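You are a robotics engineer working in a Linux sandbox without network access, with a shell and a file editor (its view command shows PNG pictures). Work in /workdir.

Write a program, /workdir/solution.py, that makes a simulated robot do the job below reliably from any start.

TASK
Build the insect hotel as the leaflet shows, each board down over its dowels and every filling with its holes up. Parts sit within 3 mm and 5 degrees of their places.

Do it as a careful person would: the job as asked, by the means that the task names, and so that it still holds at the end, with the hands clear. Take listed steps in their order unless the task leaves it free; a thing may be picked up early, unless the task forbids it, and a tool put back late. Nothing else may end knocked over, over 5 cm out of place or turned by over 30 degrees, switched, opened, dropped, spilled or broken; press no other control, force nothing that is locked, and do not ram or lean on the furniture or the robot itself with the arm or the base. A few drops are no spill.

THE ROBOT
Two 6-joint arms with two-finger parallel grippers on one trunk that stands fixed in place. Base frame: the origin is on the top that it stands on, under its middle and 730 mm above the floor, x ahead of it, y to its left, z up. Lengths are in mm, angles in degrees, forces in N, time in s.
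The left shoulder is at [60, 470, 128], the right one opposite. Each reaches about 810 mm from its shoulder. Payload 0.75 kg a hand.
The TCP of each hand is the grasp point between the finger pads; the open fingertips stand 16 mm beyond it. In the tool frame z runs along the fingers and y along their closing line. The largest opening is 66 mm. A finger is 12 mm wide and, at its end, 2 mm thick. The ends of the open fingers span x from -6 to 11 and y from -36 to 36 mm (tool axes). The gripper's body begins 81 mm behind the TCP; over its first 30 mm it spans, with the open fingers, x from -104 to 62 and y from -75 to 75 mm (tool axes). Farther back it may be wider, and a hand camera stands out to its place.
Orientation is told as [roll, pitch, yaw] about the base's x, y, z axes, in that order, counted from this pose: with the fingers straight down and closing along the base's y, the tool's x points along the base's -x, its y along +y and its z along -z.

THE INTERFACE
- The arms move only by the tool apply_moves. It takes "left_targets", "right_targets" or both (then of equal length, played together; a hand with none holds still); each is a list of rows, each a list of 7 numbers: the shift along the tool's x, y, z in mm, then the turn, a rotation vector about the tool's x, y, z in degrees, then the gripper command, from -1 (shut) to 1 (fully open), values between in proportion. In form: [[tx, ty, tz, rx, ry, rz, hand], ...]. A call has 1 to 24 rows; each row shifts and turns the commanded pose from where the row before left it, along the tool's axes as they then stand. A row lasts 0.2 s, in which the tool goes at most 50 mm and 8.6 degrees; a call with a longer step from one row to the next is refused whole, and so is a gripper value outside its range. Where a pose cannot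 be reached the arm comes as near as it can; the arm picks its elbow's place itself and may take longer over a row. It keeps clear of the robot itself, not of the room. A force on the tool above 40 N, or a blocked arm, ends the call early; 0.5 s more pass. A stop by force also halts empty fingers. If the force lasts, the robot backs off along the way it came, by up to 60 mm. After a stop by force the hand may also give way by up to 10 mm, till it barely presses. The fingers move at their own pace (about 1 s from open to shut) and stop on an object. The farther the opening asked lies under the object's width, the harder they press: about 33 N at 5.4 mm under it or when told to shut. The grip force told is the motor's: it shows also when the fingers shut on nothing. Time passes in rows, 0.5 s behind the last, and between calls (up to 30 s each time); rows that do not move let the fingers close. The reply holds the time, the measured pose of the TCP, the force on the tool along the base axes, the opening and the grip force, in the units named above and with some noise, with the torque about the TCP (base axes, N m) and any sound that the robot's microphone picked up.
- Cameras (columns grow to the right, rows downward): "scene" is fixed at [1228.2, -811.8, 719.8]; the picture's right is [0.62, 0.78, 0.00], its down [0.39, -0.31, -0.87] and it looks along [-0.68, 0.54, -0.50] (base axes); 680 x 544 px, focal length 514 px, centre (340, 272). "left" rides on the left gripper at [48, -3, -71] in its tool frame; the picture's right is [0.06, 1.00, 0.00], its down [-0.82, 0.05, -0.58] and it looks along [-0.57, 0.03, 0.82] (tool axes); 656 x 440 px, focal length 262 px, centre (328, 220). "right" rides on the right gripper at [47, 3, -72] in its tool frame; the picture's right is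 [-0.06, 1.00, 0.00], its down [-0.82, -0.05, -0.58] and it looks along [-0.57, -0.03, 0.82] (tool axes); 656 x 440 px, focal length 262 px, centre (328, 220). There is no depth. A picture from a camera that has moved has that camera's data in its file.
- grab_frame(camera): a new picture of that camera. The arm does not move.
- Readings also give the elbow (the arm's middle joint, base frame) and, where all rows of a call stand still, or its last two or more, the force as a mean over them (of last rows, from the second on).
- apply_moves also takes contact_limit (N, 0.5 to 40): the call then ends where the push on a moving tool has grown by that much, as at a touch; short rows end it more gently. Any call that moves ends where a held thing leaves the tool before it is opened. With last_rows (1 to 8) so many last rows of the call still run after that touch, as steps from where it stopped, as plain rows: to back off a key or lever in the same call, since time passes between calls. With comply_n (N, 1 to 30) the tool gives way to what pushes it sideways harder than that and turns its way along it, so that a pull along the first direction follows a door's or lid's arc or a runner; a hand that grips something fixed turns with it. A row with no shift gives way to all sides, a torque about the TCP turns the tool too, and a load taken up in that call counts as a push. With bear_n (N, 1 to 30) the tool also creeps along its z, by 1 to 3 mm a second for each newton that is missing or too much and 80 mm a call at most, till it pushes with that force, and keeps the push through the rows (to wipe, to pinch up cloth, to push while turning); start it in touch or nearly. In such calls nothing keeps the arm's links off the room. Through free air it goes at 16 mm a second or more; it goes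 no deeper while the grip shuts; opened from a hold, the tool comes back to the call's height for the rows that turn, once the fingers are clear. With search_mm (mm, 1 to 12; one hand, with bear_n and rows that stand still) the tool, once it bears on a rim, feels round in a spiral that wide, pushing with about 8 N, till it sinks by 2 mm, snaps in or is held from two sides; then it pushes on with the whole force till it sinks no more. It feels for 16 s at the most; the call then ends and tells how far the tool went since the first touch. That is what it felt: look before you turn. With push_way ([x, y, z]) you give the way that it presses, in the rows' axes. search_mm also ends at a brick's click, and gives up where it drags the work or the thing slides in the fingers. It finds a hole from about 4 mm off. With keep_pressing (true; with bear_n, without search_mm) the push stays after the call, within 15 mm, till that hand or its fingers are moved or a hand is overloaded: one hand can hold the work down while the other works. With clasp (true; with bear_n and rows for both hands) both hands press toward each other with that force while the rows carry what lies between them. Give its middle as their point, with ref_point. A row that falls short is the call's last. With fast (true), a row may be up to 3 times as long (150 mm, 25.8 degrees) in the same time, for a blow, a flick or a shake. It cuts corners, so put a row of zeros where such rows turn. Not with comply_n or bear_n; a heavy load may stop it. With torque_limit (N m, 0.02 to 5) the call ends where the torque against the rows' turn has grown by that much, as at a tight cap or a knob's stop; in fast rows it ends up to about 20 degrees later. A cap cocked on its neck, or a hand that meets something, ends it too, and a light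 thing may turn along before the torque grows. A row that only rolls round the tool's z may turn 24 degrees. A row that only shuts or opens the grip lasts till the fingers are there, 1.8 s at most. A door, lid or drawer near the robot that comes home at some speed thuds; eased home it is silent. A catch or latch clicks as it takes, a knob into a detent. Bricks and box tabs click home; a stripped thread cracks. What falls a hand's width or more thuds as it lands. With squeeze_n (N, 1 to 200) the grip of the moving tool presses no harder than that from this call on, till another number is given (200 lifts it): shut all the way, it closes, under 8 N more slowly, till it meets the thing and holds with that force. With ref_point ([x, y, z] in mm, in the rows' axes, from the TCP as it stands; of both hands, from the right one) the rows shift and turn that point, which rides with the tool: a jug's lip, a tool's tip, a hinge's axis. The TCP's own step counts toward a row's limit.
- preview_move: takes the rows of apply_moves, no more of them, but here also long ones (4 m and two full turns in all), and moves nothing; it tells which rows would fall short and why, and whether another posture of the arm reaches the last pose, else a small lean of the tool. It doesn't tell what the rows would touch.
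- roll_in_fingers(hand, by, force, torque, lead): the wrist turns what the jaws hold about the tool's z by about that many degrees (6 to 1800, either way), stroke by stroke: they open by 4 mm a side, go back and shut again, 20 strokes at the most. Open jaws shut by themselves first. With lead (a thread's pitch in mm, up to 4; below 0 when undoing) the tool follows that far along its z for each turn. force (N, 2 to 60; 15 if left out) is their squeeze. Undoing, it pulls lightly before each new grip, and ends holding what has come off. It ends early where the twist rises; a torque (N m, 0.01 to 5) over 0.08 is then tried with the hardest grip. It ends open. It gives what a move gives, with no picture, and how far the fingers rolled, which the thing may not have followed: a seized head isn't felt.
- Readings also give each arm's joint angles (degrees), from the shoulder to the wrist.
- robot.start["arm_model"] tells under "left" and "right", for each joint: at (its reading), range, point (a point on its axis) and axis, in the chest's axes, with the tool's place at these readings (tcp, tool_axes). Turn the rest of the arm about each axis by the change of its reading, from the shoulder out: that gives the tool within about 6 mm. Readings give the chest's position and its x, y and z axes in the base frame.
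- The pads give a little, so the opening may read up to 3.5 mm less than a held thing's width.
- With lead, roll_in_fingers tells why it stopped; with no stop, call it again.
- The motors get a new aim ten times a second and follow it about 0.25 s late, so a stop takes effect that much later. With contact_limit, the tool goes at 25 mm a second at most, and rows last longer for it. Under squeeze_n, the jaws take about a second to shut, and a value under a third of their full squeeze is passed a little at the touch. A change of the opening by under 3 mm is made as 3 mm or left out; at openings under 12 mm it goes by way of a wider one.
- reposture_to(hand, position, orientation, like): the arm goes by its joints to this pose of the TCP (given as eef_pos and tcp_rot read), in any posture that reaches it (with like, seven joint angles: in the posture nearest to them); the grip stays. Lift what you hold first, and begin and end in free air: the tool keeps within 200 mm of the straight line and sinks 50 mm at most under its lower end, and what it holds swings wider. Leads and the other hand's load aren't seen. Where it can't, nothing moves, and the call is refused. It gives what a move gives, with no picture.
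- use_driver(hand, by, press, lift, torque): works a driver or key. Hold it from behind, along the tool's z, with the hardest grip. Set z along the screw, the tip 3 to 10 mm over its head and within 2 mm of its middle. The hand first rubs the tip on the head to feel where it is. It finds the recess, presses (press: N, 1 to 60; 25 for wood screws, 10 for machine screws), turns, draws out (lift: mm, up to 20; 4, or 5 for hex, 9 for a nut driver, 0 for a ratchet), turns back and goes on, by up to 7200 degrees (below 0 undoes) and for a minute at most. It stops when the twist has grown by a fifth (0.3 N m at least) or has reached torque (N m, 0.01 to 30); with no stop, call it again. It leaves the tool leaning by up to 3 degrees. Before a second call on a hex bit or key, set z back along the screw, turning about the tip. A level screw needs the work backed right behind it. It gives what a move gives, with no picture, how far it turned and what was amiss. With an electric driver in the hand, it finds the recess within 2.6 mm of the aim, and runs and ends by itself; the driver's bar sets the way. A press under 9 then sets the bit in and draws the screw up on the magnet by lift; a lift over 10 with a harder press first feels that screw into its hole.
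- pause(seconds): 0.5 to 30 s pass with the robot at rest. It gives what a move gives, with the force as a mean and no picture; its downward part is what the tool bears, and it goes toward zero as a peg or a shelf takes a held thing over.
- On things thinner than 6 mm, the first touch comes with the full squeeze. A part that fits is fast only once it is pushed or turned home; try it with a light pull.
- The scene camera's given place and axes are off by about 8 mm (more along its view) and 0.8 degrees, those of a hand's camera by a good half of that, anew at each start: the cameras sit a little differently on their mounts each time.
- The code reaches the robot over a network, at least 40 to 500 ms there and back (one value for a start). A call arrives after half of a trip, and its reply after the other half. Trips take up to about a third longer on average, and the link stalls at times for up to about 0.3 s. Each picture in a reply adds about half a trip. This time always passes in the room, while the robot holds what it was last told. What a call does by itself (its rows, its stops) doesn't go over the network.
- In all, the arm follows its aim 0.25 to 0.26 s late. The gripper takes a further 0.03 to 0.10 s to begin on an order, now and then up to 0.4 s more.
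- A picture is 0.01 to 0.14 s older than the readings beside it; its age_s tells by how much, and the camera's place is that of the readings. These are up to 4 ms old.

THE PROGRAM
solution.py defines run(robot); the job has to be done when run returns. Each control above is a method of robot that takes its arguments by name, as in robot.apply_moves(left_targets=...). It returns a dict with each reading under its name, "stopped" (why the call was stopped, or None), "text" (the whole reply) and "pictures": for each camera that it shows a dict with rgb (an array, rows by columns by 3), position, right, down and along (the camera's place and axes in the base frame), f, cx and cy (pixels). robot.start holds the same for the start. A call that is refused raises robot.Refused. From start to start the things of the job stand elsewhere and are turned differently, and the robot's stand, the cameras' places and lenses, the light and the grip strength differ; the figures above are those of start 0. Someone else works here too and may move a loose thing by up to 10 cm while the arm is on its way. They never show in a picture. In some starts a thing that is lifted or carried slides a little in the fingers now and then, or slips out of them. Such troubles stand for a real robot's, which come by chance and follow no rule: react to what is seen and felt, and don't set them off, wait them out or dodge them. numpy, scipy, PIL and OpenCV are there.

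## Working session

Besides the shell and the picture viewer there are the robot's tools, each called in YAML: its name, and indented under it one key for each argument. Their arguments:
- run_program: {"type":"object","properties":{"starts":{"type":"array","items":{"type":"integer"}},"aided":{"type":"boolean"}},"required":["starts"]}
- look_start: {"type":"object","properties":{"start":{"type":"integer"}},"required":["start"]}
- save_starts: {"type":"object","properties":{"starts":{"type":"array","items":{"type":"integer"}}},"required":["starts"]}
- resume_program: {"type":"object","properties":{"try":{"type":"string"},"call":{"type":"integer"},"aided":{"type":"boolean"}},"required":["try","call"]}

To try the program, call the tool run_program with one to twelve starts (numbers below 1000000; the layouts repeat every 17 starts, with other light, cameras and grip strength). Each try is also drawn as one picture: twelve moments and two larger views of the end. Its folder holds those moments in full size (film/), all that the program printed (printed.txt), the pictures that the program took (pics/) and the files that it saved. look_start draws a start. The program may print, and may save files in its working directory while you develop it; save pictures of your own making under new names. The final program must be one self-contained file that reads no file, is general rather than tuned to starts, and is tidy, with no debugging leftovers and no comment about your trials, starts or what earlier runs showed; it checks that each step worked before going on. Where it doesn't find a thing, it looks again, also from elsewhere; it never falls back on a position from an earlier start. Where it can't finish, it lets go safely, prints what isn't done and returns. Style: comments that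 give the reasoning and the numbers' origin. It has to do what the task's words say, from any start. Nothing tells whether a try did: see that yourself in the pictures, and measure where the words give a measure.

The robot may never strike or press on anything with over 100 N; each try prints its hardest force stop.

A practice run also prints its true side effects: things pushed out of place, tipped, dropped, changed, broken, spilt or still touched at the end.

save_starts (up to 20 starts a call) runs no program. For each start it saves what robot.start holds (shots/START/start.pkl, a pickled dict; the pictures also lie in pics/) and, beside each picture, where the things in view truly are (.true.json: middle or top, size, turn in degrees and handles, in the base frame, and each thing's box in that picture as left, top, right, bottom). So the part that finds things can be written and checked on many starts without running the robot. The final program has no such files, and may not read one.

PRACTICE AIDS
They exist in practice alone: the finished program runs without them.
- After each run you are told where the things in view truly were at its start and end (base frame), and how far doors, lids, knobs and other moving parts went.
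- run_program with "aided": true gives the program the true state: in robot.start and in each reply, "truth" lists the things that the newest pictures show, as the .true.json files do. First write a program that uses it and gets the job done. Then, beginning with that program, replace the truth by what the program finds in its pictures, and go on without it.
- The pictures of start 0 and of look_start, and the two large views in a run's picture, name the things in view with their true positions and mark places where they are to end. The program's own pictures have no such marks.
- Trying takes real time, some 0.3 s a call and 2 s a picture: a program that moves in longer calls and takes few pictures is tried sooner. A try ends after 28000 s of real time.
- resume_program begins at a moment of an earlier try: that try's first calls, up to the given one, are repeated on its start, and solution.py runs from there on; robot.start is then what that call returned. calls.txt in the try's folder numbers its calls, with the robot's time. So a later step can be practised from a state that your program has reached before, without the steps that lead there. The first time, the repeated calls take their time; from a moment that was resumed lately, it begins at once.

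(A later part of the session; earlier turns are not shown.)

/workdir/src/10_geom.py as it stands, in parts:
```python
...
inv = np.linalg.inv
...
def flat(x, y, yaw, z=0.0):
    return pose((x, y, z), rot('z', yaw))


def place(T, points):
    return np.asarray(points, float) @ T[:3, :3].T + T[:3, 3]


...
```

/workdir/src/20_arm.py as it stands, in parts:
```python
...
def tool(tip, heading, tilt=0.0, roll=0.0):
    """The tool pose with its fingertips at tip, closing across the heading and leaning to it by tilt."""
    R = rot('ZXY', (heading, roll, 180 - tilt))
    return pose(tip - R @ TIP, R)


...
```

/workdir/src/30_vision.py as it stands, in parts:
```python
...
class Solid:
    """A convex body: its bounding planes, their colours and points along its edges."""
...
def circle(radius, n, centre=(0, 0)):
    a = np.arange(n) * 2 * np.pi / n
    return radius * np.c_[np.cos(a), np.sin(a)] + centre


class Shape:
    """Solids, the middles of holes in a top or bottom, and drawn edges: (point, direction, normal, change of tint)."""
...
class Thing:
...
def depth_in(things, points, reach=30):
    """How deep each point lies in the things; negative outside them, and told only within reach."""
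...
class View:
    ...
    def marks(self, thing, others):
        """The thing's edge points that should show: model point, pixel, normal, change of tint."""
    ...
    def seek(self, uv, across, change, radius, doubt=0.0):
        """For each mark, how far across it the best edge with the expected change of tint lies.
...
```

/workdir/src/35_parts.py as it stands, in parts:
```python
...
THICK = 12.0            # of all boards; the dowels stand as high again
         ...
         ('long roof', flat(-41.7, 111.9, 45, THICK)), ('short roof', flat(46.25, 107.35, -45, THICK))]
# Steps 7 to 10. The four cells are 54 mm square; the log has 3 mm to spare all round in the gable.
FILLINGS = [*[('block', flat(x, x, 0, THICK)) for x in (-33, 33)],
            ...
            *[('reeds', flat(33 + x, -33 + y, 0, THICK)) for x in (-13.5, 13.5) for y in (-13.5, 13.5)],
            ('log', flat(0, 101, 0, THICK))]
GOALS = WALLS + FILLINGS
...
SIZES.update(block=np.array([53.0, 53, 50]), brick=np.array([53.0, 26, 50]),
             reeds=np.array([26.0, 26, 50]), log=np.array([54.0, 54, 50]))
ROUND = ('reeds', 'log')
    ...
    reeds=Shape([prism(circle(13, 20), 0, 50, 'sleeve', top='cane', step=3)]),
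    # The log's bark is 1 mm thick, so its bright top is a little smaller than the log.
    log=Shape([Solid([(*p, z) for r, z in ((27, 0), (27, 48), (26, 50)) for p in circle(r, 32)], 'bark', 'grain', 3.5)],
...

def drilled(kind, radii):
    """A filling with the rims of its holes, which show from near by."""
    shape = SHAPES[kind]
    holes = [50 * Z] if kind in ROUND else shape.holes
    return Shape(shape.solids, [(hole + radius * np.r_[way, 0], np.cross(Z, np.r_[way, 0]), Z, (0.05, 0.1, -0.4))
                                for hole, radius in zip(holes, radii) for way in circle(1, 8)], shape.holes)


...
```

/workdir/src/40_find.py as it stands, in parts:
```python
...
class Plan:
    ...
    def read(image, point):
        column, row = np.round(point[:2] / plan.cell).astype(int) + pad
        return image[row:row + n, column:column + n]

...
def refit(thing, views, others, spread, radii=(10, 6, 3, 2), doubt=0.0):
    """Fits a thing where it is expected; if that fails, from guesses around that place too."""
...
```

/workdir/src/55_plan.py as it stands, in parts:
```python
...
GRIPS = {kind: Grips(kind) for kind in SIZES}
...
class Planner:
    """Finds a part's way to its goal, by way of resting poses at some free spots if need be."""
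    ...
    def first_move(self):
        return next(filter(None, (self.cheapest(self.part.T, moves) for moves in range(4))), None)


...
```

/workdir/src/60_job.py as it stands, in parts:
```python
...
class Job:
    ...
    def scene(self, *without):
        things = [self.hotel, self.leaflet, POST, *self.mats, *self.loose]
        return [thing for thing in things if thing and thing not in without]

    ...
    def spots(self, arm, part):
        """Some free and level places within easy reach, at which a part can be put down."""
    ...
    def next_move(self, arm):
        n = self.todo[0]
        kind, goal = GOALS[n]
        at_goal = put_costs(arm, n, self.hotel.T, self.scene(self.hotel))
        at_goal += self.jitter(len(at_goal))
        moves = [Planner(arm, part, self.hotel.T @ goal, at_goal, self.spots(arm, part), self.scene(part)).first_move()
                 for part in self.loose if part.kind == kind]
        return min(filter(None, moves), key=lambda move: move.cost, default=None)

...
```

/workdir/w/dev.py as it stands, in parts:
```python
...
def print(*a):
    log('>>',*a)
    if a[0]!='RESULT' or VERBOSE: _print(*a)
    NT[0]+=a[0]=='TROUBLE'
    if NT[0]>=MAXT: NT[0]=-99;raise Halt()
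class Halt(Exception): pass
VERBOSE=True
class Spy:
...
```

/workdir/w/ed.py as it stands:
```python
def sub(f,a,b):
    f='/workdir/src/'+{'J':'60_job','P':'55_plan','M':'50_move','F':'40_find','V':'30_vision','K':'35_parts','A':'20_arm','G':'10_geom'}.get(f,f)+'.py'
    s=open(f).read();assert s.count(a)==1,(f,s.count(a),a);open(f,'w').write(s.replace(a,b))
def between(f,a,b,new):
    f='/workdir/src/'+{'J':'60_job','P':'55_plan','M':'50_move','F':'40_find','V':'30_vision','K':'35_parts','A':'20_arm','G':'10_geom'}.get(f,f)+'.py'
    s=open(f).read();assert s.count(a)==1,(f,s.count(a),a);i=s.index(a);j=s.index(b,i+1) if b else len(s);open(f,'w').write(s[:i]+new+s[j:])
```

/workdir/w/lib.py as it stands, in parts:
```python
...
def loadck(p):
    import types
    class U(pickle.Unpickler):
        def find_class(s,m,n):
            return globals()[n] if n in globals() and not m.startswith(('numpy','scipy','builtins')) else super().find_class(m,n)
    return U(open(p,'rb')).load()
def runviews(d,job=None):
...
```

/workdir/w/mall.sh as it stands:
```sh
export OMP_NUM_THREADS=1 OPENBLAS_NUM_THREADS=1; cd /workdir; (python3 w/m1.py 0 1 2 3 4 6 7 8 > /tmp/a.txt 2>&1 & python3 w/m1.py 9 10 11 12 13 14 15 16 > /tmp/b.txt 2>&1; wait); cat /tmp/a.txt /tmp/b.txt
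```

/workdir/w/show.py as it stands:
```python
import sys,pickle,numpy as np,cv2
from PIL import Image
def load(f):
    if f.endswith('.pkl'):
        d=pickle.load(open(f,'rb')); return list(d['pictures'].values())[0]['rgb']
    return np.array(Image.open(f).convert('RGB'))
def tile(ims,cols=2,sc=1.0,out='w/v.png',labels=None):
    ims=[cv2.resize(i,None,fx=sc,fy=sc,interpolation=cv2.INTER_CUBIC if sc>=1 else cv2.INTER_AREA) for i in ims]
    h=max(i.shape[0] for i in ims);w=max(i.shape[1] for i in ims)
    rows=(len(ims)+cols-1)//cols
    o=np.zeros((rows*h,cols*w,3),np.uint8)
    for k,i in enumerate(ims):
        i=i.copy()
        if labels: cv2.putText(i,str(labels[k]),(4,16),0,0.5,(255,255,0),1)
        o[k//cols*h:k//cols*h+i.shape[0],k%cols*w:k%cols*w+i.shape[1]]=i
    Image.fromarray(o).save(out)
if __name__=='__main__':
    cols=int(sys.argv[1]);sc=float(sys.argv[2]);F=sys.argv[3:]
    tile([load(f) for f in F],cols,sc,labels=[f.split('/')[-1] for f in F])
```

View /workdir/runs/025_start1/film.png

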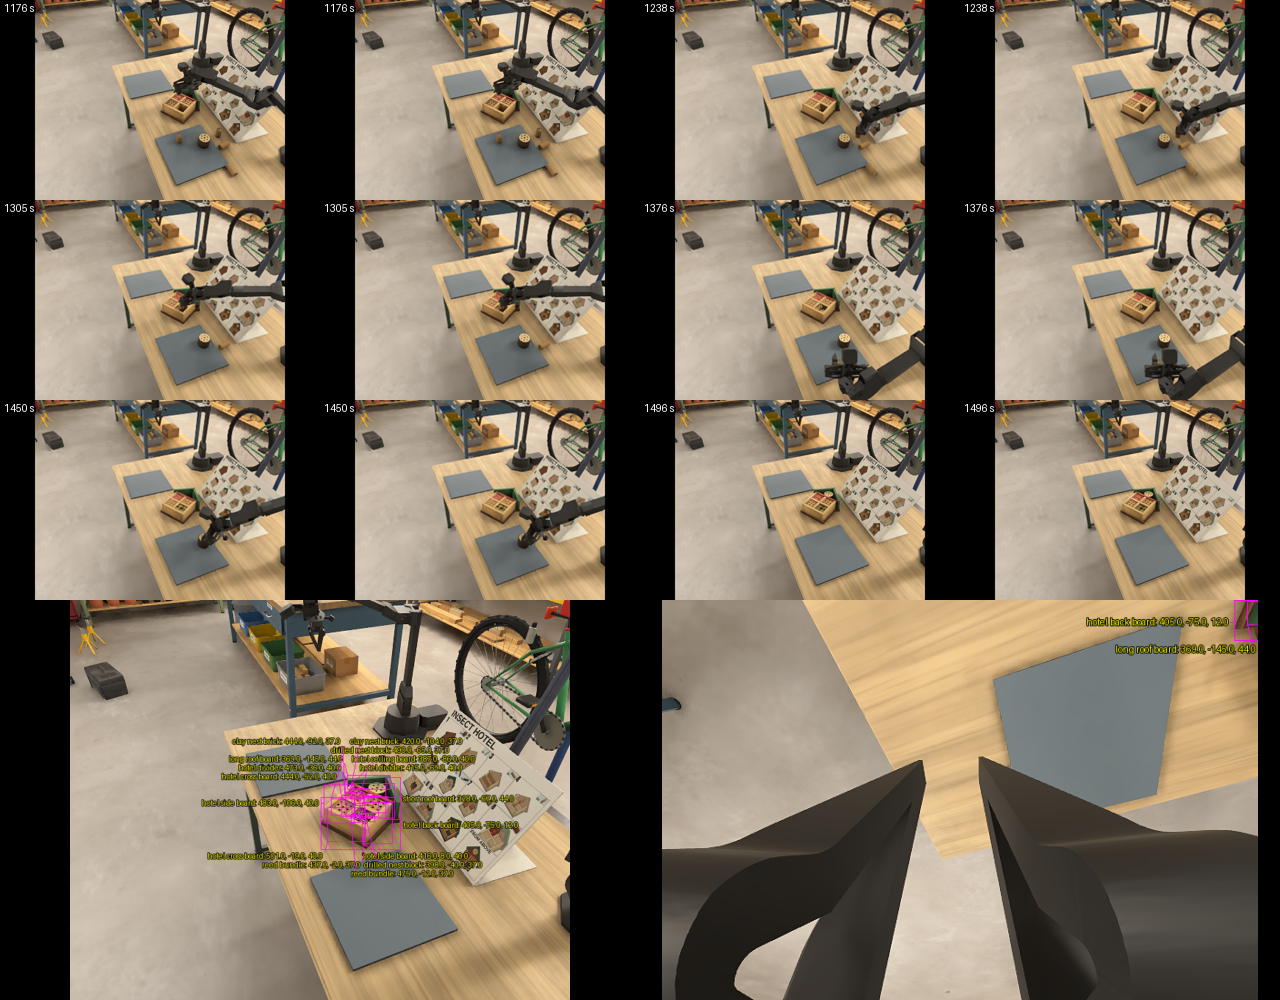

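```bash
cd /workdir; cut -c1-170 runs/025_start1/log.txt | grep -v "settle" | head -150
```

```text
[744 0s] STEP advance 15
[744 0s] TAKE reeds [392.4 362.6  13.6] [-0.  1.  0.] grip 1557 [-0. -3. 40.] way [ 0.  -0.7 -0.7] skew 0 fam 9
[746 1287s] l travel 27 [391. 415. 112.] err [-0.7 -1.3  2.6 -1.4 -0.8  0.5] dq [  53  -43   81 -164    8  129] F [ 5.7  1.4 -0.2] op 42.5 
[747 1287s] fit 0747_1 reeds [ 1.7 -1.4 -1.1  0.5 -0.2  0.1] 63 0.86
[748 1289s] l travel 2 [389. 414.  50.] err [-1.2 -2.  -4.3 -0.2  0.7 -0.2] dq [-29  77   5  -7  -7   2] F [-0.5  1.6  1. ] op 42.5 
[749 1289s] fit 0749_2 reeds [-0.2 -0.8 -0.4  0.4 -0.   0.3] 62 0.76
[751 1293s] l slide 4 [391. 415.  19.] err [ 0.1 -0.8  1.3  0.1 -0.   0. ] dq [-15 -25   1   3   3 -29] F [1.4 1.7 2.9] op 42.5 
[752 1295s] l grip 0 24.7
[753 1297s] l rise 7 [391. 415. 112.] err [ 0.8  1.   5.   0.7 -0.3 -0.4] dq [-17 -63 -71  83  48 -81] F [-0.4 -0.4 -4.1] op 24.7 
[755 1305s] l travel 30 [459.  22. 139.] err [  3.2   1.4 -10.5   1.1  -0.4  -0. ] dq [  8  95   9  78 -63  35] F [-4.8  5.1 -1. ] op 24.7 
[756 1305s] fit 0756_3 reeds [-0.6 -0.2  0.1  1.   1.  -0.2] 42 0.69
[756 1305s] fit 0756_4 hotel [ 1.  -0.2  0.2 -0.2 -0.1  0. ] 683 0.86
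[756 1305s] AIM foot [-1.6 -4.4 75.2] up [-1.7 -0. ] yaw -15.2 max 75.5
[757 1307s] l slide 3 [428.   9. 129.] err [-1.6  0.2  2.8 -0.1  0.6  0.2] dq [  -5  -37   -5   56   51 -121] F [ 6.  -4.9 -0.5] op 24.7 
[758 1307s] fit 0758_5 reeds [ 0.1 -0.1 -0.1 -0.1 -0.1  0. ] 39 0.87
[758 1307s] fit 0758_6 hotel [-0.5  0.3  0.5 -0.   0.1  0. ] 681 0.8
[758 1307s] AIM foot [-1.3 25.9 64.9] up [3.5 3. ] yaw -14.6 max 65.9
[761 1313s] l sink 5.1 True [-0.5 -0.3 -5.   0.   0.1 -0. ] F [ 1.4 -0.4  2.3]
[762 1317s] l lean_in 13 [428.   8. 103.] err [-0.6  0.3  0.6  0.3  0.1 -0.4] dq [  5  -2 -23  39  61  -9] F [-5.4  4.5 -0.2] op 24.7 
[763 1317s] fit 0763_7 reeds [ 0.1 -0.  -0.   0.7  0.1 -0. ] 22 0.82
[763 1317s] fit 0763_8 hotel [ 0.1  0.1  0.1 -0.1  0.5  0.3] 539 0.6
[763 1317s] AIM foot [ 1.6 27.9 38.3] up [-2.   0.2] yaw -16.7 max 38.8
[764 1320s] l slide 5 [454.  23.  96.] err [ 1.4  1.2 -0.2 -0.   0.1  0.2] dq [19  3 -1 -4  1 -5] F [ 1.1 -1.8  2.4] op 24.7 
[765 1321s] l insert 3 [453.  24.  84.] err [ 0.1 -0.2  1.3 -0.3  0.3  0.3] dq [  1 -11   2 -22  -2 -31] F [ 0.5 -2.8  3.6] op 24.7 
[767 1323s] l grip 34.7 34.4
[768 1325s] l rise 4 [452.  24. 143.] err [-0.1  0.8  3.9 -0.2 -0.2 -0.2] dq [ 12 -41   2 -19  25  34] F [-1.3  0.1 -3.8] op 34.7 
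[769 1330s] l travel 16 [417.  11. 140.] err [ 1.6 -0.5 -2.9  0.4 -0.1  0.4] dq [  -2   93 -114   39   59  -21] F [-4.2  7.  -2.1] op 65.7 
[770 1330s] fit 0770_9 hotel [ 0.7 -0.9 -0.4  0.2 -0.7 -0.7] 620 0.72
[771 1336s] l travel 18 [467.  54. 154.] err [ 0.1 -0.3 10.9 -1.2 -0.2 -0.1] dq [ 25 -62 -71 -82  45   8] F [ 8.8 -8.   3.2] op 65.7 
[772 1336s] fit 0772_0 hotel [-1.3 -0.5  0.2  0.  -0.  -0. ] 979 0.81
[772 1336s] fit 0772_1 reeds [-1.1  0.   0.  -0.1  1.2  0. ] 55 0.82
[772 1336s] >> RESULT reeds [-1.1  0.   0.  -0.1  1.2  0. ] 0.17784493275890156
[772 1336s] CHECKPOINT 772
[772 1336s] STEP advance 16
[772 1336s] TAKE reeds [320.5 261.5  10.2] [1.  0.1 0. ] grip 1527 [-0.  -2.8 25. ] way [-0.3 -0.  -0.9] skew 0 fam -1
[773 1341s] l travel 19 [354. 268. 109.] err [ 0.   1.7 -2.6  0.3 -0.  -0.3] dq [  5  11  35  34 -34  28] F [ 6.5 -4.   0.2] op 42.1 
[774 1341s] fit 0774_2 reeds [-0.3  2.1  0.2 -0.3 -0.2  0.2] 54 0.78
[775 1343s] l travel 2 [352. 264.  58.] err [-1.7 -1.9 -2.6 -0.   1.1  0. ] dq [ -9  74 -33 -54  52   8] F [ 1.3 -0.3  3.2] op 42.1 
[776 1343s] fit 0776_3 reeds [-0.3  1.  -0.2 -0.  -0.2  1.5] 52 0.67
[778 1348s] l slide 3 [354. 265.  25.] err [-0.3 -0.5 -0.4  0.2  0.1 -0.1] dq [-15  16 -15  12  16 -14] F [ 0.5 -1.1  3. ] op 42.1 
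[779 1349s] l grip 0 24.7
[780 1352s] l rise 7 [354. 266. 119.] err [ 1.1  1.6  4.7  0.3 -0.6  0. ] dq [  1 -53 -32  54  44 -26] F [-0.2  0.2 -4.2] op 24.7 
[782 1358s] l travel 24 [528. 329. 104.] err [-0.2 -0.7 -7.6 -1.3  0.8 -0. ] dq [  7 131   5 -93  31  70] F [-6.3 -0.2  0.5] op 24.7 
[783 1358s] fit 0783_4 reeds [-0.1 -1.2 -0.3  1.1  0.2  0. ] 37 0.81
[784 1361s] l slide 5 [527. 332.  50.] err [-1.7  0.6 -3.7  0.4  0.6  0.1] dq [  3   9  49  37 -25 -17] F [-3.3  0.3  2.2] op 24.7 
[791 1372s] l sink 26 False [  0.8   0.  -11.9  -0.2  -0.3   0.2] F [-7.6 -0.1  7.9]
[793 1374s] l grip 34.7 34.7
[794 1376s] l rise 5 [529. 332. 114.] err [-1.5 -0.   4.9 -0.2  0.2  0. ] dq [  3 -65  39 -22  28 -37] F [-0.9  0.  -2.5] op 34.7 
[794 1376s] TAKE reeds [525.  320.    6.6] [0. 0. 1.] grip 76 [ 1.3  0.  40. ] way [ 0.3 -0.1 -0.9] skew 0 fam 4
[796 1383s] l travel 18 [522. 321. 142.] err [-1.5  0.7 -4.3  0.6  0.1  0.1] dq [-23   7  68  76 -45 -53] F [-0.6  0.8  0.7] op 41.8 
[797 1383s] fit 0797_5 reeds [ 1.9  1.2  0.6 -0.5  1.7 -0.3] 54 0.85
[798 1385s] l travel 2 [527. 321.  94.] err [-0.4  0.2  0.1 -0.4 -0.1  0.2] dq [ 15 -22  37 -46 -40  19] F [ 1.2 -0.8  2.8] op 41.8 
[799 1385s] fit 0799_6 reeds [ 0.  -0.3 -0.2  0.3  0.2 -0.9] 52 0.71
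[801 1389s] l slide 2 [529. 317.  65.] err [ 0.9 -2.7  1.3 -0.2 -0.1  0.4] dq [-31  12 -44  14  19 -83] F [ 1.  -0.6  2.5] op 41.8 
[803 1393s] l grip 0 24.7
[804 1395s] l rise 7 [528. 319. 159.] err [ 0.5 -0.4  4.9  0.6 -0.5  0.2] dq [-37 -26 -52  97  46 -79] F [-0.6  0.1 -4.3] op 24.7 
[805 1399s] l travel 10 [432.   3. 149.] err [-3.   1.2 -5.9  0.8  0.3 -0.4] dq [-21  -8 108  17 -17  27] F [-6.2  8.7 -2.3] op 24.7 
[806 1399s] fit 0806_7 reeds [ 0.2  0.4  0.3  0.3 -0.8 -0.3] 43 0.84
[806 1399s] fit 0806_8 hotel [ 1.  -0.3 -0.4 -0.2 -0.1  0.1] 639 0.73
[806 1399s] AIM foot [ 1.4  0.8 80.9] up [0.1 0.2] yaw -0.7 max 81.0
[807 1401s] l slide 2 [435.   3. 131.] err [ 3.1  0.7  0.2 -0.1 -0.5  0.5] dq [ 13   4  -2  50 -41 -48] F [ 7.4 -8.9  1.3] op 24.7 
[808 1401s] fit 0808_9 reeds [-0.7 -0.1  0.2 -0.1  0.6 -0. ] 42 0.76
[808 1401s] fit 0808_0 hotel [-0.1 -0.1  0.6  0.   0.1 -0.1] 608 0.7
[808 1401s] AIM foot [-3.6 -5.5 62.5] up [3.3 4. ] yaw 0.4 max 63.6
[813 1410s] l sink 9.1 True [  0.    0.1 -10.6  -0.   -0.    0.1] F [ 1.1 -2.4  2.4]
[814 1414s] l lean_in 13 [432.   3. 106.] err [-0.5  0.5  0.4 -0.1  0.5  0.1] dq [ 14   1 -13 -46  37   3] F [-5.8  7.6 -1.8] op 24.7 
[815 1414s] fit 0815_1 reeds [-0.1  0.  -0.9 -0.1  0.8 -0. ] 24 0.75
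[815 1414s] fit 0815_2 hotel [-0.4  0.5 -0.5 -0.1  0.6 -0. ] 563 0.59
[815 1414s] AIM foot [ 2.2  1.4 37.5] up [-1.5 -0.6] yaw -0.2 max 37.9
[816 1419s] l slide 2 [436.   4. 100.] err [ 1.3  1.2  2.1 -0.   0.  -0.4] dq [ 27  -8 -25 -33  38  74] F [ 5.7 -9.2  1.2] op 24.7 
[817 1420s] l insert 3 [432.   4.  85.] err [ 0.1  0.4  0.8  0.1  0.1 -0.3] dq [  7  -1 -17 -12  31  39] F [ 1.5 -0.7  4. ] op 24.7 
[819 1422s] l grip 34.7 34.7
[820 1424s] l rise 4 [433.   6. 144.] err [ 0.8  1.9  3.1  0.2 -0.1  0.1] dq [ 11 -20 -28  23  56   0] F [ 0.3  0.9 -3.8] op 34.7 
[821 1427s] l travel 7 [395.  15. 143.] err [-1.3  0.6  0.2  0.2 -0.1  0. ] dq [-17 -20  32  29   6 -22] F [ 4.  -5.6 -0.4] op 65.7 
[822 1427s] fit 0822_3 hotel [ 0.7 -0.1  0.2 -0.1 -0.6  0.1] 784 0.64
[823 1432s] l travel 14 [448.  39. 141.] err [ 2.2 -1.8 -2.6 -0.8  0.8 -0.1] dq [  42  107 -126 -121   38   35] F [-9.8  8.4 -2.6] op 65.7 
[824 1432s] fit 0824_4 hotel [-0.6 -0.2 -0.3  0.3 -0.1 -0.1] 977 0.81
[824 1432s] fit 0824_5 reeds [-0.6 -0.5 -0.6  0.3  0.5  0.1] 46 0.85
[824 1432s] >> RESULT reeds [-0.6 -0.5 -0.6  0.3  0.5  0.1] -0.5402183455562763
[824 1432s] CHECKPOINT 824
[824 1432s] STEP advance 17
[824 1432s] TAKE log [434.4 221.1  12.5] [-0.  0.  1.] grip 1718 [ 1.  -1.7 40. ] way [ 0.3 -0.4 -0.9] skew 0 fam 6
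[825 1435s] l travel 9 [430. 225. 159.] err [-2.6  1.3  7.3 -1.3 -0.6  0.5] dq [  27 -151   92 -112  -53   31] F [ 6.5 -2.   0.8] op 65.7 
[826 1435s] fit 0826_6 log [-1.8  5.9  2.7  4.8  3.1 -0.5] 47 0.83
[827 1438s] l travel 2 [436. 223.  98.] err [ 3.  -2.  -3.8  0.8 -0.1 -0.5] dq [-32 109 -89  97   8 -29] F [-4.2  2.2 -1.1] op 65.7 
[828 1438s] fit 0828_7 log [ 2.4 -4.6 -2.8 -4.1 -2.1 -0.6] 90 0.77
[831 1444s] l slide 3 [432. 224.  68.] err [-1.6 -1.1 -0.5 -0.   0.1  0.2] dq [-29  -9  26  10 -27 -53] F [1.8 0.2 3. ] op 65.7 
[834 1450s] l grip 0 55.4
[835 1452s] l rise 7 [433. 225. 162.] err [-1.1  1.6  3.6  0.4 -0.3 -0. ] dq [ -7 -57  -4  71  43 -42] F [ 0.  -0.3 -5.4] op 55.4 
[836 1456s] l travel 10 [358. -99. 145.] err [ 3.4 -0.4 -9.4  1.2 -0.3  0.1] dq [   1  148 -118   85   67   -3] F [-0.8  2.7 -0.4] op 55.4 
[837 1456s] fit 0837_8 log [ 0.7 -1.8 -3.4 -0.7 -0.1  0.1] 83 0.6
[837 1456s] fit 0837_9 hotel [-0.5 -0.7  0.  -0.3  0.4  0.1] 472 0.71
[837 1456s] AIM foot [-3.7 -3.7 73.4] up [-0.6  0.4] yaw -29.9 max 73.7
[838 1458s] l slide 1 [352. -98. 140.] err [-1.1 -0.4 -0.4 -0.3  0.3 -0. ] dq [  3 -18  43 -46 -40   2] F [  6.2 -12.6   0.6] op 55.4 
[839 1458s] fit 0839_0 log [ 0.2 -0.4 -0.2 -0.2 -0.   0. ] 83 0.59
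[839 1458s] fit 0839_1 hotel [ 0.1 -0.1  0.4 -0.1 -0.   0.1] 477 0.71
[839 1458s] AIM foot [-1.   1.7 68.1] up [ 0.4 -0.6] yaw -30.0 max 68.4
[848 1474s] l sink 25.0 True [ -1.   -0.  -24.5   0.1   0.1  -0.2] F [ 1.7 -1.7  2.3]
[849 1474s] fit 0849_2 log [-1.4  2.7  1.3  1.2  0.4 -0. ] 69 0.7
[849 1474s] fit 0849_3 hotel [ 0.2  0.3 -0.2  0.  -0.2  0.1] 423 0.7
[849 1474s] AIM foot [ 2.3  1.6 44.2] up [-1.   0.2] yaw -30.1 max 44.7
[850 1476s] l insert 5 [354. -99.  87.] err [-0.3  0.1  0.6  0.1  0.2  0.1] dq [  0   3 -25  -8  39  -4] F [-0.6 -0.9  2.4] op 55.4 
[852 1478s] l grip 65.4 65.3
[853 1480s] l rise 4 [354. -98. 148.] err [-0.9 -0.2  6.5 -0.1  0.3 -0.1] dq [   5   -4 -119  -50  127   28] F [ 0.   0.7 -3.8] op 65.3 
[854 1484s] l travel 12 [282. -58. 158.] err [-1.4  2.7 -7.6  1.2 -0.4  0.3] dq [-37  21 104  98   4 -75] F [-3.1  9.4 -2.6] op 65.3 
[855 1484s] fit 0855_4 hotel [-0.2  0.1  0.8  0.1  0.  -0.2] 926 0.77
[856 1490s] l travel 20 [366. -62. 150.] err [ 6.  -2.2  6.6 -1.5  0.4 -0.3] dq [  79  172 -422 -133  164   57] F [-2.9  3.8 -1.9] op 65.3 
[857 1490s] fit 0857_5 hotel [-1.2  0.3 -0.5  0.2  0.2 -0.1] 618 0.72
[857 1490s] fit 0857_6 log [ 0.9 -2.3  1.   0.   1.2  0.3] 140 0.79
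[857 1490s] >> RESULT log [ 0.9 -2.3  1.   0.   1.2  0.3] 1.323841709281595
[857 1490s] CHECKPOINT 857
[857 1490s] STEP return_leaflet 18
[857 1490s] CHECKPOINT 857
[858 1496s] l travel 18 [374. 561. 326.] err [-8.7  4.6 -5.1 -1.9  0.   0.3] dq [ 220 -146  287 -185  -83  129] F [6.3 1.2 3.6] op 65.3 
```

```bash
cd /workdir; python3 w/show.py 2 1 runs/025_start1/ov/{0826_6,0828_7,0837_8,0849_2,0855_4,0857_6}.jpg
```

```text
(no output)
```

View /workdir/w/v.png

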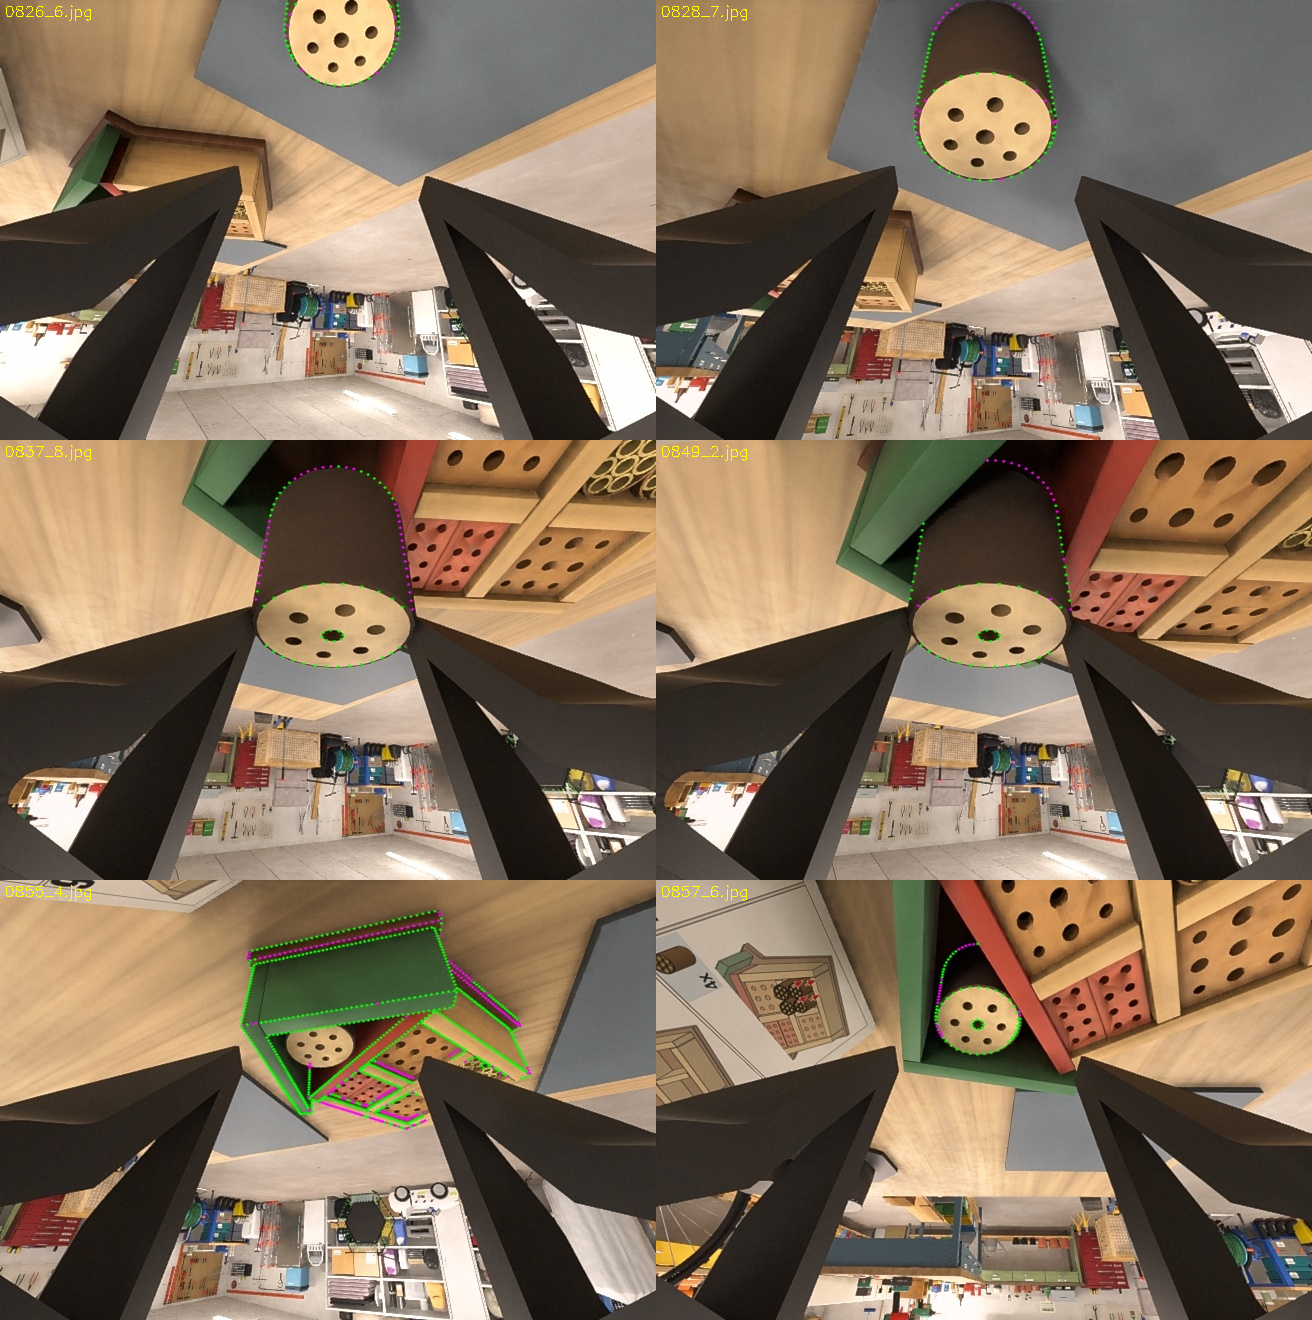

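```bash
cd /workdir; cat > /tmp/a.py <<'E'
exec(open('/workdir/w/lib.py').read())
job=loadck('runs/025_start1/ck0857.pk');V=runviews('runs/025_start1')
print(list(V))
v=V[837];im=cv2.resize(np.clip(255*(v.rgb/255)**0.6,0,255).astype('u1')[10:240,220:450],None,fx=3,fy=3,interpolation=cv2.INTER_CUBIC)
v=V[828];im2=cv2.resize(np.clip(255*(v.rgb/255)**0.6,0,255).astype('u1')[0:230,215:445],None,fx=3,fy=3,interpolation=cv2.INTER_CUBIC)
cv2.imwrite('w/v.png',np.hstack([im,im2])[...,::-1])
E
python3 /tmp/a.py; grep -h "grip 0" runs/02[0-4]_start1/log.txt | awk '{print $6}' | tr '\n' ' '
```

```text
[747, 749, 756, 758, 763, 770, 772, 774, 776, 783, 797, 799, 806, 808, 815, 822, 824, 826, 828, 837, 839, 849, 855, 857]
10.8 10.8 0.0 0.0 0.0 10.8 0.0 0.0 0.0 10.8 10.8 0.0 0.0 10.8 0.0 11.0 11.0 11.0 10.8 51.7 51.7 51.7 51.7 51.7 51.7 51.7 51.7 51.7 51.7 51.7 51.7 25.2 25.2 24.8 24.8 24.8 
```

View /workdir/w/v.png

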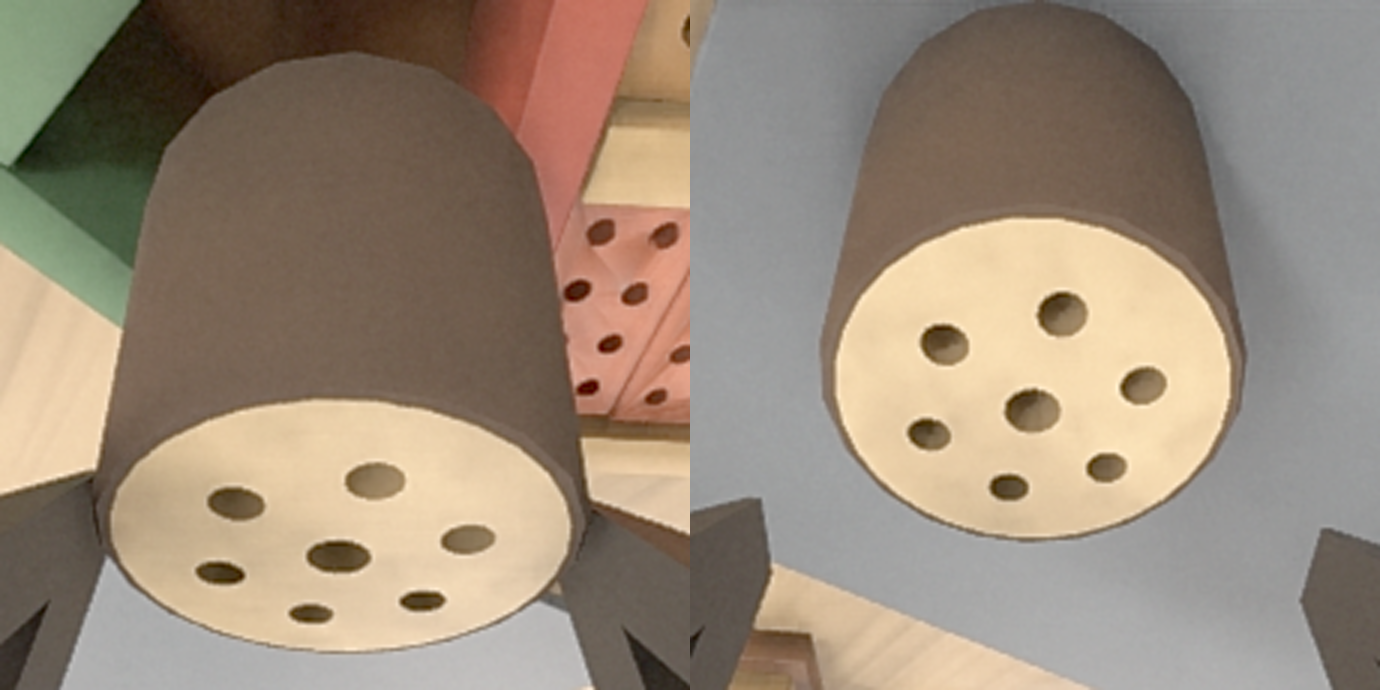

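```bash
cd /workdir; cat > /tmp/a.py <<'E'
exec(open('/workdir/w/lib.py').read())
job=loadck('runs/025_start1/ck0857.pk');V=runviews('runs/025_start1');j0=loadck('runs/025_start1/ck0824.pk')
log0=[p for p in j0.loose if p.kind=='log'][0]
g=GRIPS['log'].T[1718]
for R,r,h,c in itertools.product((28.0,28.3,28.6),(26.2,26.6),(49,50,51),(1.,2.5)):
    sh=Shape([Solid([(*p, z) for rr, z in ((R, 0), (R, h-c), (r, h)) for p in circle(rr, 32)], 'bark', 'grain', 3.5)],[( h*Z+3.7*np.r_[w,0],np.cross(Z,np.r_[w,0]),Z,(.05,.1,-.4)) for w in circle(1,8)])
    out=[]
    for n in (837,839,849):
        T=V[n].tool@inv(g);f=refit(Thing(sh,T),[V[n]],j0.scene(log0),(3,3,3,3,3,1),(14,8,4,2.5,2),0.4);out+=[f.share];H=inv(V[n].tool)@f.T
    f=refit(Thing(sh,log0.T),[V[828]],j0.scene(log0),(3,3,3,2,2,1),(14,8,4,2.5,2),0.4)
    print(R,r,h,c,np.array(out),place(H,40*Z),round(f.share,2),f.T[:3,3],f.T[:2,2])
E
python3 /tmp/a.py
```

```text
28.0 26.2 49 1.0 [0.8  0.76 0.71] [ 5.2   0.47 19.06] 0.67 [436.56 220.38   8.36] [ 0.04 -0.04]
28.0 26.2 49 2.5 [0.98 0.98 0.87] [ 6.43 -0.01 18.5 ] 0.9 [436.54 220.42   9.68] [0. 0.]
28.0 26.2 50 1.0 [0.67 0.71 0.63] [ 5.43 -0.35 20.49] 0.62 [436.68 220.18   7.17] [ 0.03 -0.04]
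28.0 26.2 50 2.5 [0.71 0.71 0.84] [ 6.98 -0.02 19.29] 0.89 [436.66 220.21   8.54] [0. 0.]
28.0 26.2 51 1.0 [0.63 0.6  0.64] [ 6.54  0.3  20.35] 0.65 [435.49 221.66   7.25] [ 0.05 -0.05]
28.0 26.2 51 2.5 [0.62 0.7  0.83] [ 7.49 -0.02 20.14] 0.9 [436.24 220.74   7.71] [ 0.01 -0.01]
28.0 26.6 49 1.0 [0.78 0.75 0.69] [ 5.22  0.47 19.13] 0.64 [436.59 220.36   8.29] [ 0.04 -0.04]
28.0 26.6 49 2.5 [0.91 0.88 0.84] [ 6.3   0.02 18.75] 0.86 [436.56 220.4    9.25] [ 0.01 -0.01]
28.0 26.6 50 1.0 [0.65 0.62 0.71] [ 5.23  0.99 21.08] 0.71 [436.26 220.87   8.23] [ 0.01 -0.01]
28.0 26.6 50 2.5 [0.7  0.65 0.81] [ 6.89  0.   19.49] 0.73 [436.64 220.27   8.54] [ 0.01 -0.  ]
28.0 26.6 51 1.0 [0.62 0.61 0.68] [ 6.6   0.23 20.43] 0.64 [435.51 221.61   7.22] [ 0.05 -0.05]
28.0 26.6 51 2.5 [0.61 0.66 0.77] [ 7.43 -0.   20.3 ] 0.76 [436.   221.07   7.45] [ 0.02 -0.02]
28.3 26.2 49 1.0 [0.81 0.8  0.77] [ 4.9   0.42 19.53] 0.69 [436.87 219.94   7.67] [ 0.04 -0.04]
28.3 26.2 49 2.5 [1.   0.97 0.92] [ 6.05  0.03 19.13] 0.94 [436.95 219.87   9.15] [-0.    0.01]
28.3 26.2 50 1.0 [0.77 0.69 0.68] [ 5.13  0.49 20.84] 0.66 [436.11 220.75   7.27] [ 0.05 -0.05]
28.3 26.2 50 2.5 [0.95 0.91 0.87] [ 6.57  0.03 19.97] 0.94 [436.82 219.97   8.14] [0. 0.]
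28.3 26.2 51 1.0 [0.68 0.65 0.65] [ 6.04  0.36 21.1 ] 0.73 [435.92 221.02   6.45] [ 0.05 -0.05]
28.3 26.2 51 2.5 [0.74 0.73 0.83] [ 7.07  0.04 20.84] 0.93 [436.84 219.97   7.15] [0. 0.]
28.3 26.6 49 1.0 [0.8  0.74 0.71] [ 4.86  0.44 19.67] 0.66 [436.88 219.92   7.6 ] [ 0.04 -0.04]
28.3 26.6 49 2.5 [0.98 0.98 0.93] [ 5.9   0.05 19.43] 0.88 [436.93 219.9    8.68] [ 0.01 -0.  ]
28.3 26.6 50 1.0 [0.71 0.63 0.65] [ 5.14  0.52 20.91] 0.64 [436.07 220.76   7.22] [ 0.05 -0.05]
28.3 26.6 50 2.5 [0.89 0.84 0.83] [ 6.5   0.05 20.16] 0.87 [436.68 220.16   7.7 ] [ 0.01 -0.01]
28.3 26.6 51 1.0 [0.62 0.61 0.65] [ 6.03  0.37 21.31] 0.7 [435.97 220.91   6.28] [ 0.05 -0.05]
28.3 26.6 51 2.5 [0.6  0.6  0.84] [ 6.96  0.04 21.08] 0.86 [436.66 220.2    6.74] [ 0.01 -0.01]
28.6 26.2 49 1.0 [0.81 0.77 0.76] [ 4.55  0.35 20.04] 0.71 [437.16 219.57   7.21] [ 0.04 -0.04]
28.6 26.2 49 2.5 [1.   1.   0.93] [ 5.64  0.07 19.77] 0.97 [437.33 219.35   8.42] [-0.    0.01]
28.6 26.2 50 1.0 [0.77 0.78 0.74] [ 4.8   0.51 21.36] 0.73 [436.4  220.16   6.52] [ 0.05 -0.05]
28.6 26.2 50 2.5 [0.99 0.97 0.9 ] [ 6.1   0.07 20.68] 0.97 [437.31 219.3    7.41] [0.   0.01]
28.6 26.2 51 1.0 [0.76 0.72 0.66] [ 5.22  0.53 22.41] 0.73 [436.26 220.37   5.66] [ 0.05 -0.05]
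28.6 26.2 51 2.5 [0.88 0.86 0.85] [ 6.59  0.08 21.56] 0.97 [437.32 219.31   6.43] [-0.    0.01]
28.6 26.6 49 1.0 [0.81 0.75 0.75] [ 4.54  0.37 20.21] 0.66 [437.05 219.56   6.99] [ 0.04 -0.04]
28.6 26.6 49 2.5 [1.   1.   0.93] [ 5.59  0.08 19.99] 0.94 [437.23 219.44   8.19] [0. 0.]
28.6 26.6 50 1.0 [0.78 0.8  0.71] [ 4.76  0.53 21.53] 0.7 [436.47 220.24   6.44] [ 0.05 -0.05]
28.6 26.6 50 2.5 [0.97 0.97 0.87] [ 6.09  0.08 20.88] 0.93 [437.24 219.39   7.15] [0. 0.]
28.6 26.6 51 1.0 [0.66 0.66 0.68] [ 5.12  0.62 22.66] 0.73 [436.38 220.41   5.53] [ 0.05 -0.05]
28.6 26.6 51 2.5 [0.82 0.8  0.82] [ 6.59  0.08 21.73] 0.94 [437.23 219.44   6.19] [0. 0.]
```

```bash
cd /workdir; cat > /tmp/a.py <<'E'
exec(open('/workdir/w/lib.py').read())
job=loadck('runs/025_start1/ck0857.pk');V=runviews('runs/025_start1');j0=loadck('runs/025_start1/ck0824.pk')
log0=[p for p in j0.loose if p.kind=='log'][0]
g=GRIPS['log'].T[1718]
res=[]
for R,r,h,c in itertools.product((28.2,28.4,28.6,28.8),(26.0,26.4),(49,49.5,50),(2,2.5,3,3.5)):
    sh=Shape([Solid([(*p, z) for rr, z in ((R, 0), (R, h-c), (r, h)) for p in circle(rr, 32)], 'bark', 'grain', 3.5)],[( h*Z+3.7*np.r_[w,0],np.cross(Z,np.r_[w,0]),Z,(.05,.1,-.4)) for w in circle(1,8)])
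    out=[];E=[]
    for n in (837,839,828):
        T=V[n].tool@inv(g) if n>828 else log0.T;t=Thing(sh,T);f=refit(t,[V[n]],j0.scene(log0),(3,3,3,3,3,1),(14,8,4,2.5,2),0.4);out+=[f.share];t.T=f.T
        P,uv,ac,ch=V[n].marks(t,j0.scene(log0));d,ok=V[n].seek(uv,ac,ch,2,.4);E.append(np.sqrt(np.mean(np.minimum(d[ok]**2,1))))
        if n==839:H=inv(V[n].tool)@f.T
    res.append((np.mean(E),R,r,h,c,np.array(E),np.array(out),place(H,40*Z),f.T[:3,3]))
for r in sorted(res,key=lambda r:r[0])[:14]: print(*r)
E
python3 /tmp/a.py
```

```text
0.25182797675222046 28.6 26.4 49 3.5 [0.21 0.2  0.35] [1.   1.   0.93] [ 5.6   0.1  19.96] [437.31 219.33   8.34]
0.2747546036489714 28.6 26.4 49 3 [0.22 0.24 0.37] [1.   0.99 0.92] [ 5.6   0.11 19.95] [437.31 219.35   8.37]
0.27715931314478504 28.8 26.4 49.5 2 [0.23 0.23 0.36] [0.99 1.   0.99] [ 5.5   0.16 20.9 ] [437.56 218.93   7.15]
0.27949436743989525 28.6 26.4 49 2 [0.23 0.24 0.37] [0.99 1.   0.97] [ 5.58  0.13 19.98] [437.25 219.41   8.18]
0.28219493287897496 28.4 26.4 49 3.5 [0.25 0.26 0.34] [1.   1.   0.92] [ 5.77  0.09 19.62] [437.07 219.69   8.65]
0.28546953641568845 28.8 26.4 49.5 3.5 [0.23 0.23 0.39] [1.   1.   0.92] [ 5.57  0.12 20.83] [437.68 218.86   7.54]
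0.2879449410328451 28.4 26.0 49 2 [0.25 0.28 0.34] [0.99 1.   0.98] [ 5.88  0.1  19.36] [437.09 219.7    8.81]
0.2923112146441667 28.4 26.0 49 3.5 [0.25 0.26 0.37] [1.   1.   0.93] [ 5.95  0.06 19.27] [437.06 219.74   9.27]
0.2927400648511278 28.6 26.4 49.5 3.5 [0.26 0.27 0.35] [1.   1.   0.93] [ 5.75  0.11 20.48] [437.29 219.32   7.84]
0.2937259493551205 28.6 26.0 49 2.5 [0.26 0.27 0.35] [1. 1. 1.] [ 5.65  0.13 19.69] [437.34 219.4    8.57]
0.2966475866598394 28.6 26.0 49 2 [0.26 0.27 0.36] [0.99 1.   0.97] [ 5.64  0.13 19.74] [437.28 219.37   8.26]
0.3012120842523515 28.8 26.4 49 2 [0.28 0.26 0.36] [0.99 1.   0.99] [ 5.35  0.17 20.36] [437.59 218.96   7.65]
0.3012136438054915 28.6 26.0 49.5 2 [0.27 0.27 0.36] [0.99 1.   0.99] [ 5.81  0.13 20.27] [437.26 219.34   7.75]
0.3033208869932548 28.4 26.0 49 3 [0.25 0.28 0.38] [1.   0.99 0.92] [ 5.86  0.09 19.33] [437.07 219.73   9.12]
```

```bash
cd /workdir; python3 - <<'E'
exec(open('w/ed.py').read())
sub('K',"log=np.array([54.0, 54, 50])","log=np.array([57.0, 57, 50])")
sub('K',"the log has 3 mm to spare all round in the gable.","the log has 2 mm to spare all round in the gable.")
sub('K',"('log', flat(0, 101, 0, THICK))","('log', flat(0, 102, 0, THICK))")
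between('K',"    # The log's bark is 1 mm thick","\n\ndef drilled","""    # The log's bark is 2 mm thick, so its bright top is a little smaller than the log.
    log=Shape([Solid([(*p, z) for r, z in ((28.5, 0.7), (28.5, 47.5), (26.3, 50)) for p in circle(r, 32)],
                     'bark', 'grain', 3.5)], holes=[(0, 0, 50)]))
""")
sub('J',"""        moves = [Planner(arm, part, self.hotel.T @ goal, at_goal, self.spots(arm, part), self.scene(part)).first_move()
                 for part in self.loose if part.kind == kind]
""","""        parts = [part for part in self.loose if part.kind == kind]
        # One that is stuck in the hotel has to come out before another goes in.
        stuck = [part for part in parts if depth_in([self.hotel], [part.T[:3, 3] * [1, 1, 0] + 6 * Z])[0] > 0]
        moves = [Planner(arm, part, self.hotel.T @ goal, at_goal, self.spots(arm, part), self.scene(part)).first_move()
                 for part in stuck or parts]
""")
E
sed -i 's/^VERBOSE=True/VERBOSE=False/' w/dev.py; time bash w/mall.sh
```

```text
Traceback (most recent call last):
  File "/workdir/w/m1.py", line 54, in <module>
    for s in map(int,sys.argv[1:]): mock(s)
                                    ~~~~^^^
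  File "/workdir/w/m1.py", line 43, in mock
    while not job.bring_hotel(): pass
              ~~~~~~~~~~~~~~~^^
  File "/workdir/src/60_job.py", line 528, in bring_hotel
    path = self.hotel_route(self.worker())
  File "/workdir/src/60_job.py", line 525, in hotel_route
    return self.route(self.hotel, bound, exact)
           ~~~~~~~~~~^^^^^^^^^^^^^^^^^^^^^^^^^^
  File "/workdir/src/60_job.py", line 474, in route
    totals[ends] = costs[ends] + bound(poses[ends])
                                 ~~~~~^^^^^^^^^^^^^
  File "/workdir/src/60_job.py", line 518, in bound
    costs.append((strain + GRIPS[kind].cost[fit]).min(1))
                 ~~~~~~~~~~~~~~~~~~~~~~~~~~~~~~~~~~~~^^^
ValueError: zero-size array to reduction operation minimum which has no identity
Traceback (most recent call last):
  File "/workdir/w/m1.py", line 54, in <module>
    for s in map(int,sys.argv[1:]): mock(s)
                                    ~~~~^^^
  File "/workdir/w/m1.py", line 43, in mock
    while not job.bring_hotel(): pass
              ~~~~~~~~~~~~~~~^^
  File "/workdir/src/60_job.py", line 528, in bring_hotel
    path = self.hotel_route(self.worker())
  File "/workdir/src/60_job.py", line 525, in hotel_route
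    return self.route(self.hotel, bound, exact)
           ~~~~~~~~~~^^^^^^^^^^^^^^^^^^^^^^^^^^
  File "/workdir/src/60_job.py", line 474, in route
    totals[ends] = costs[ends] + bound(poses[ends])
                                 ~~~~~^^^^^^^^^^^^^
  File "/workdir/src/60_job.py", line 518, in bound
    costs.append((strain + GRIPS[kind].cost[fit]).min(1))
                 ~~~~~~~~~~~~~~~~~~~~~~~~~~~~~~~~~~~~^^^
ValueError: zero-size array to reduction operation minimum which has no identity
real	0m9.625s
user	0m15.611s
sys	0m0.905s
```

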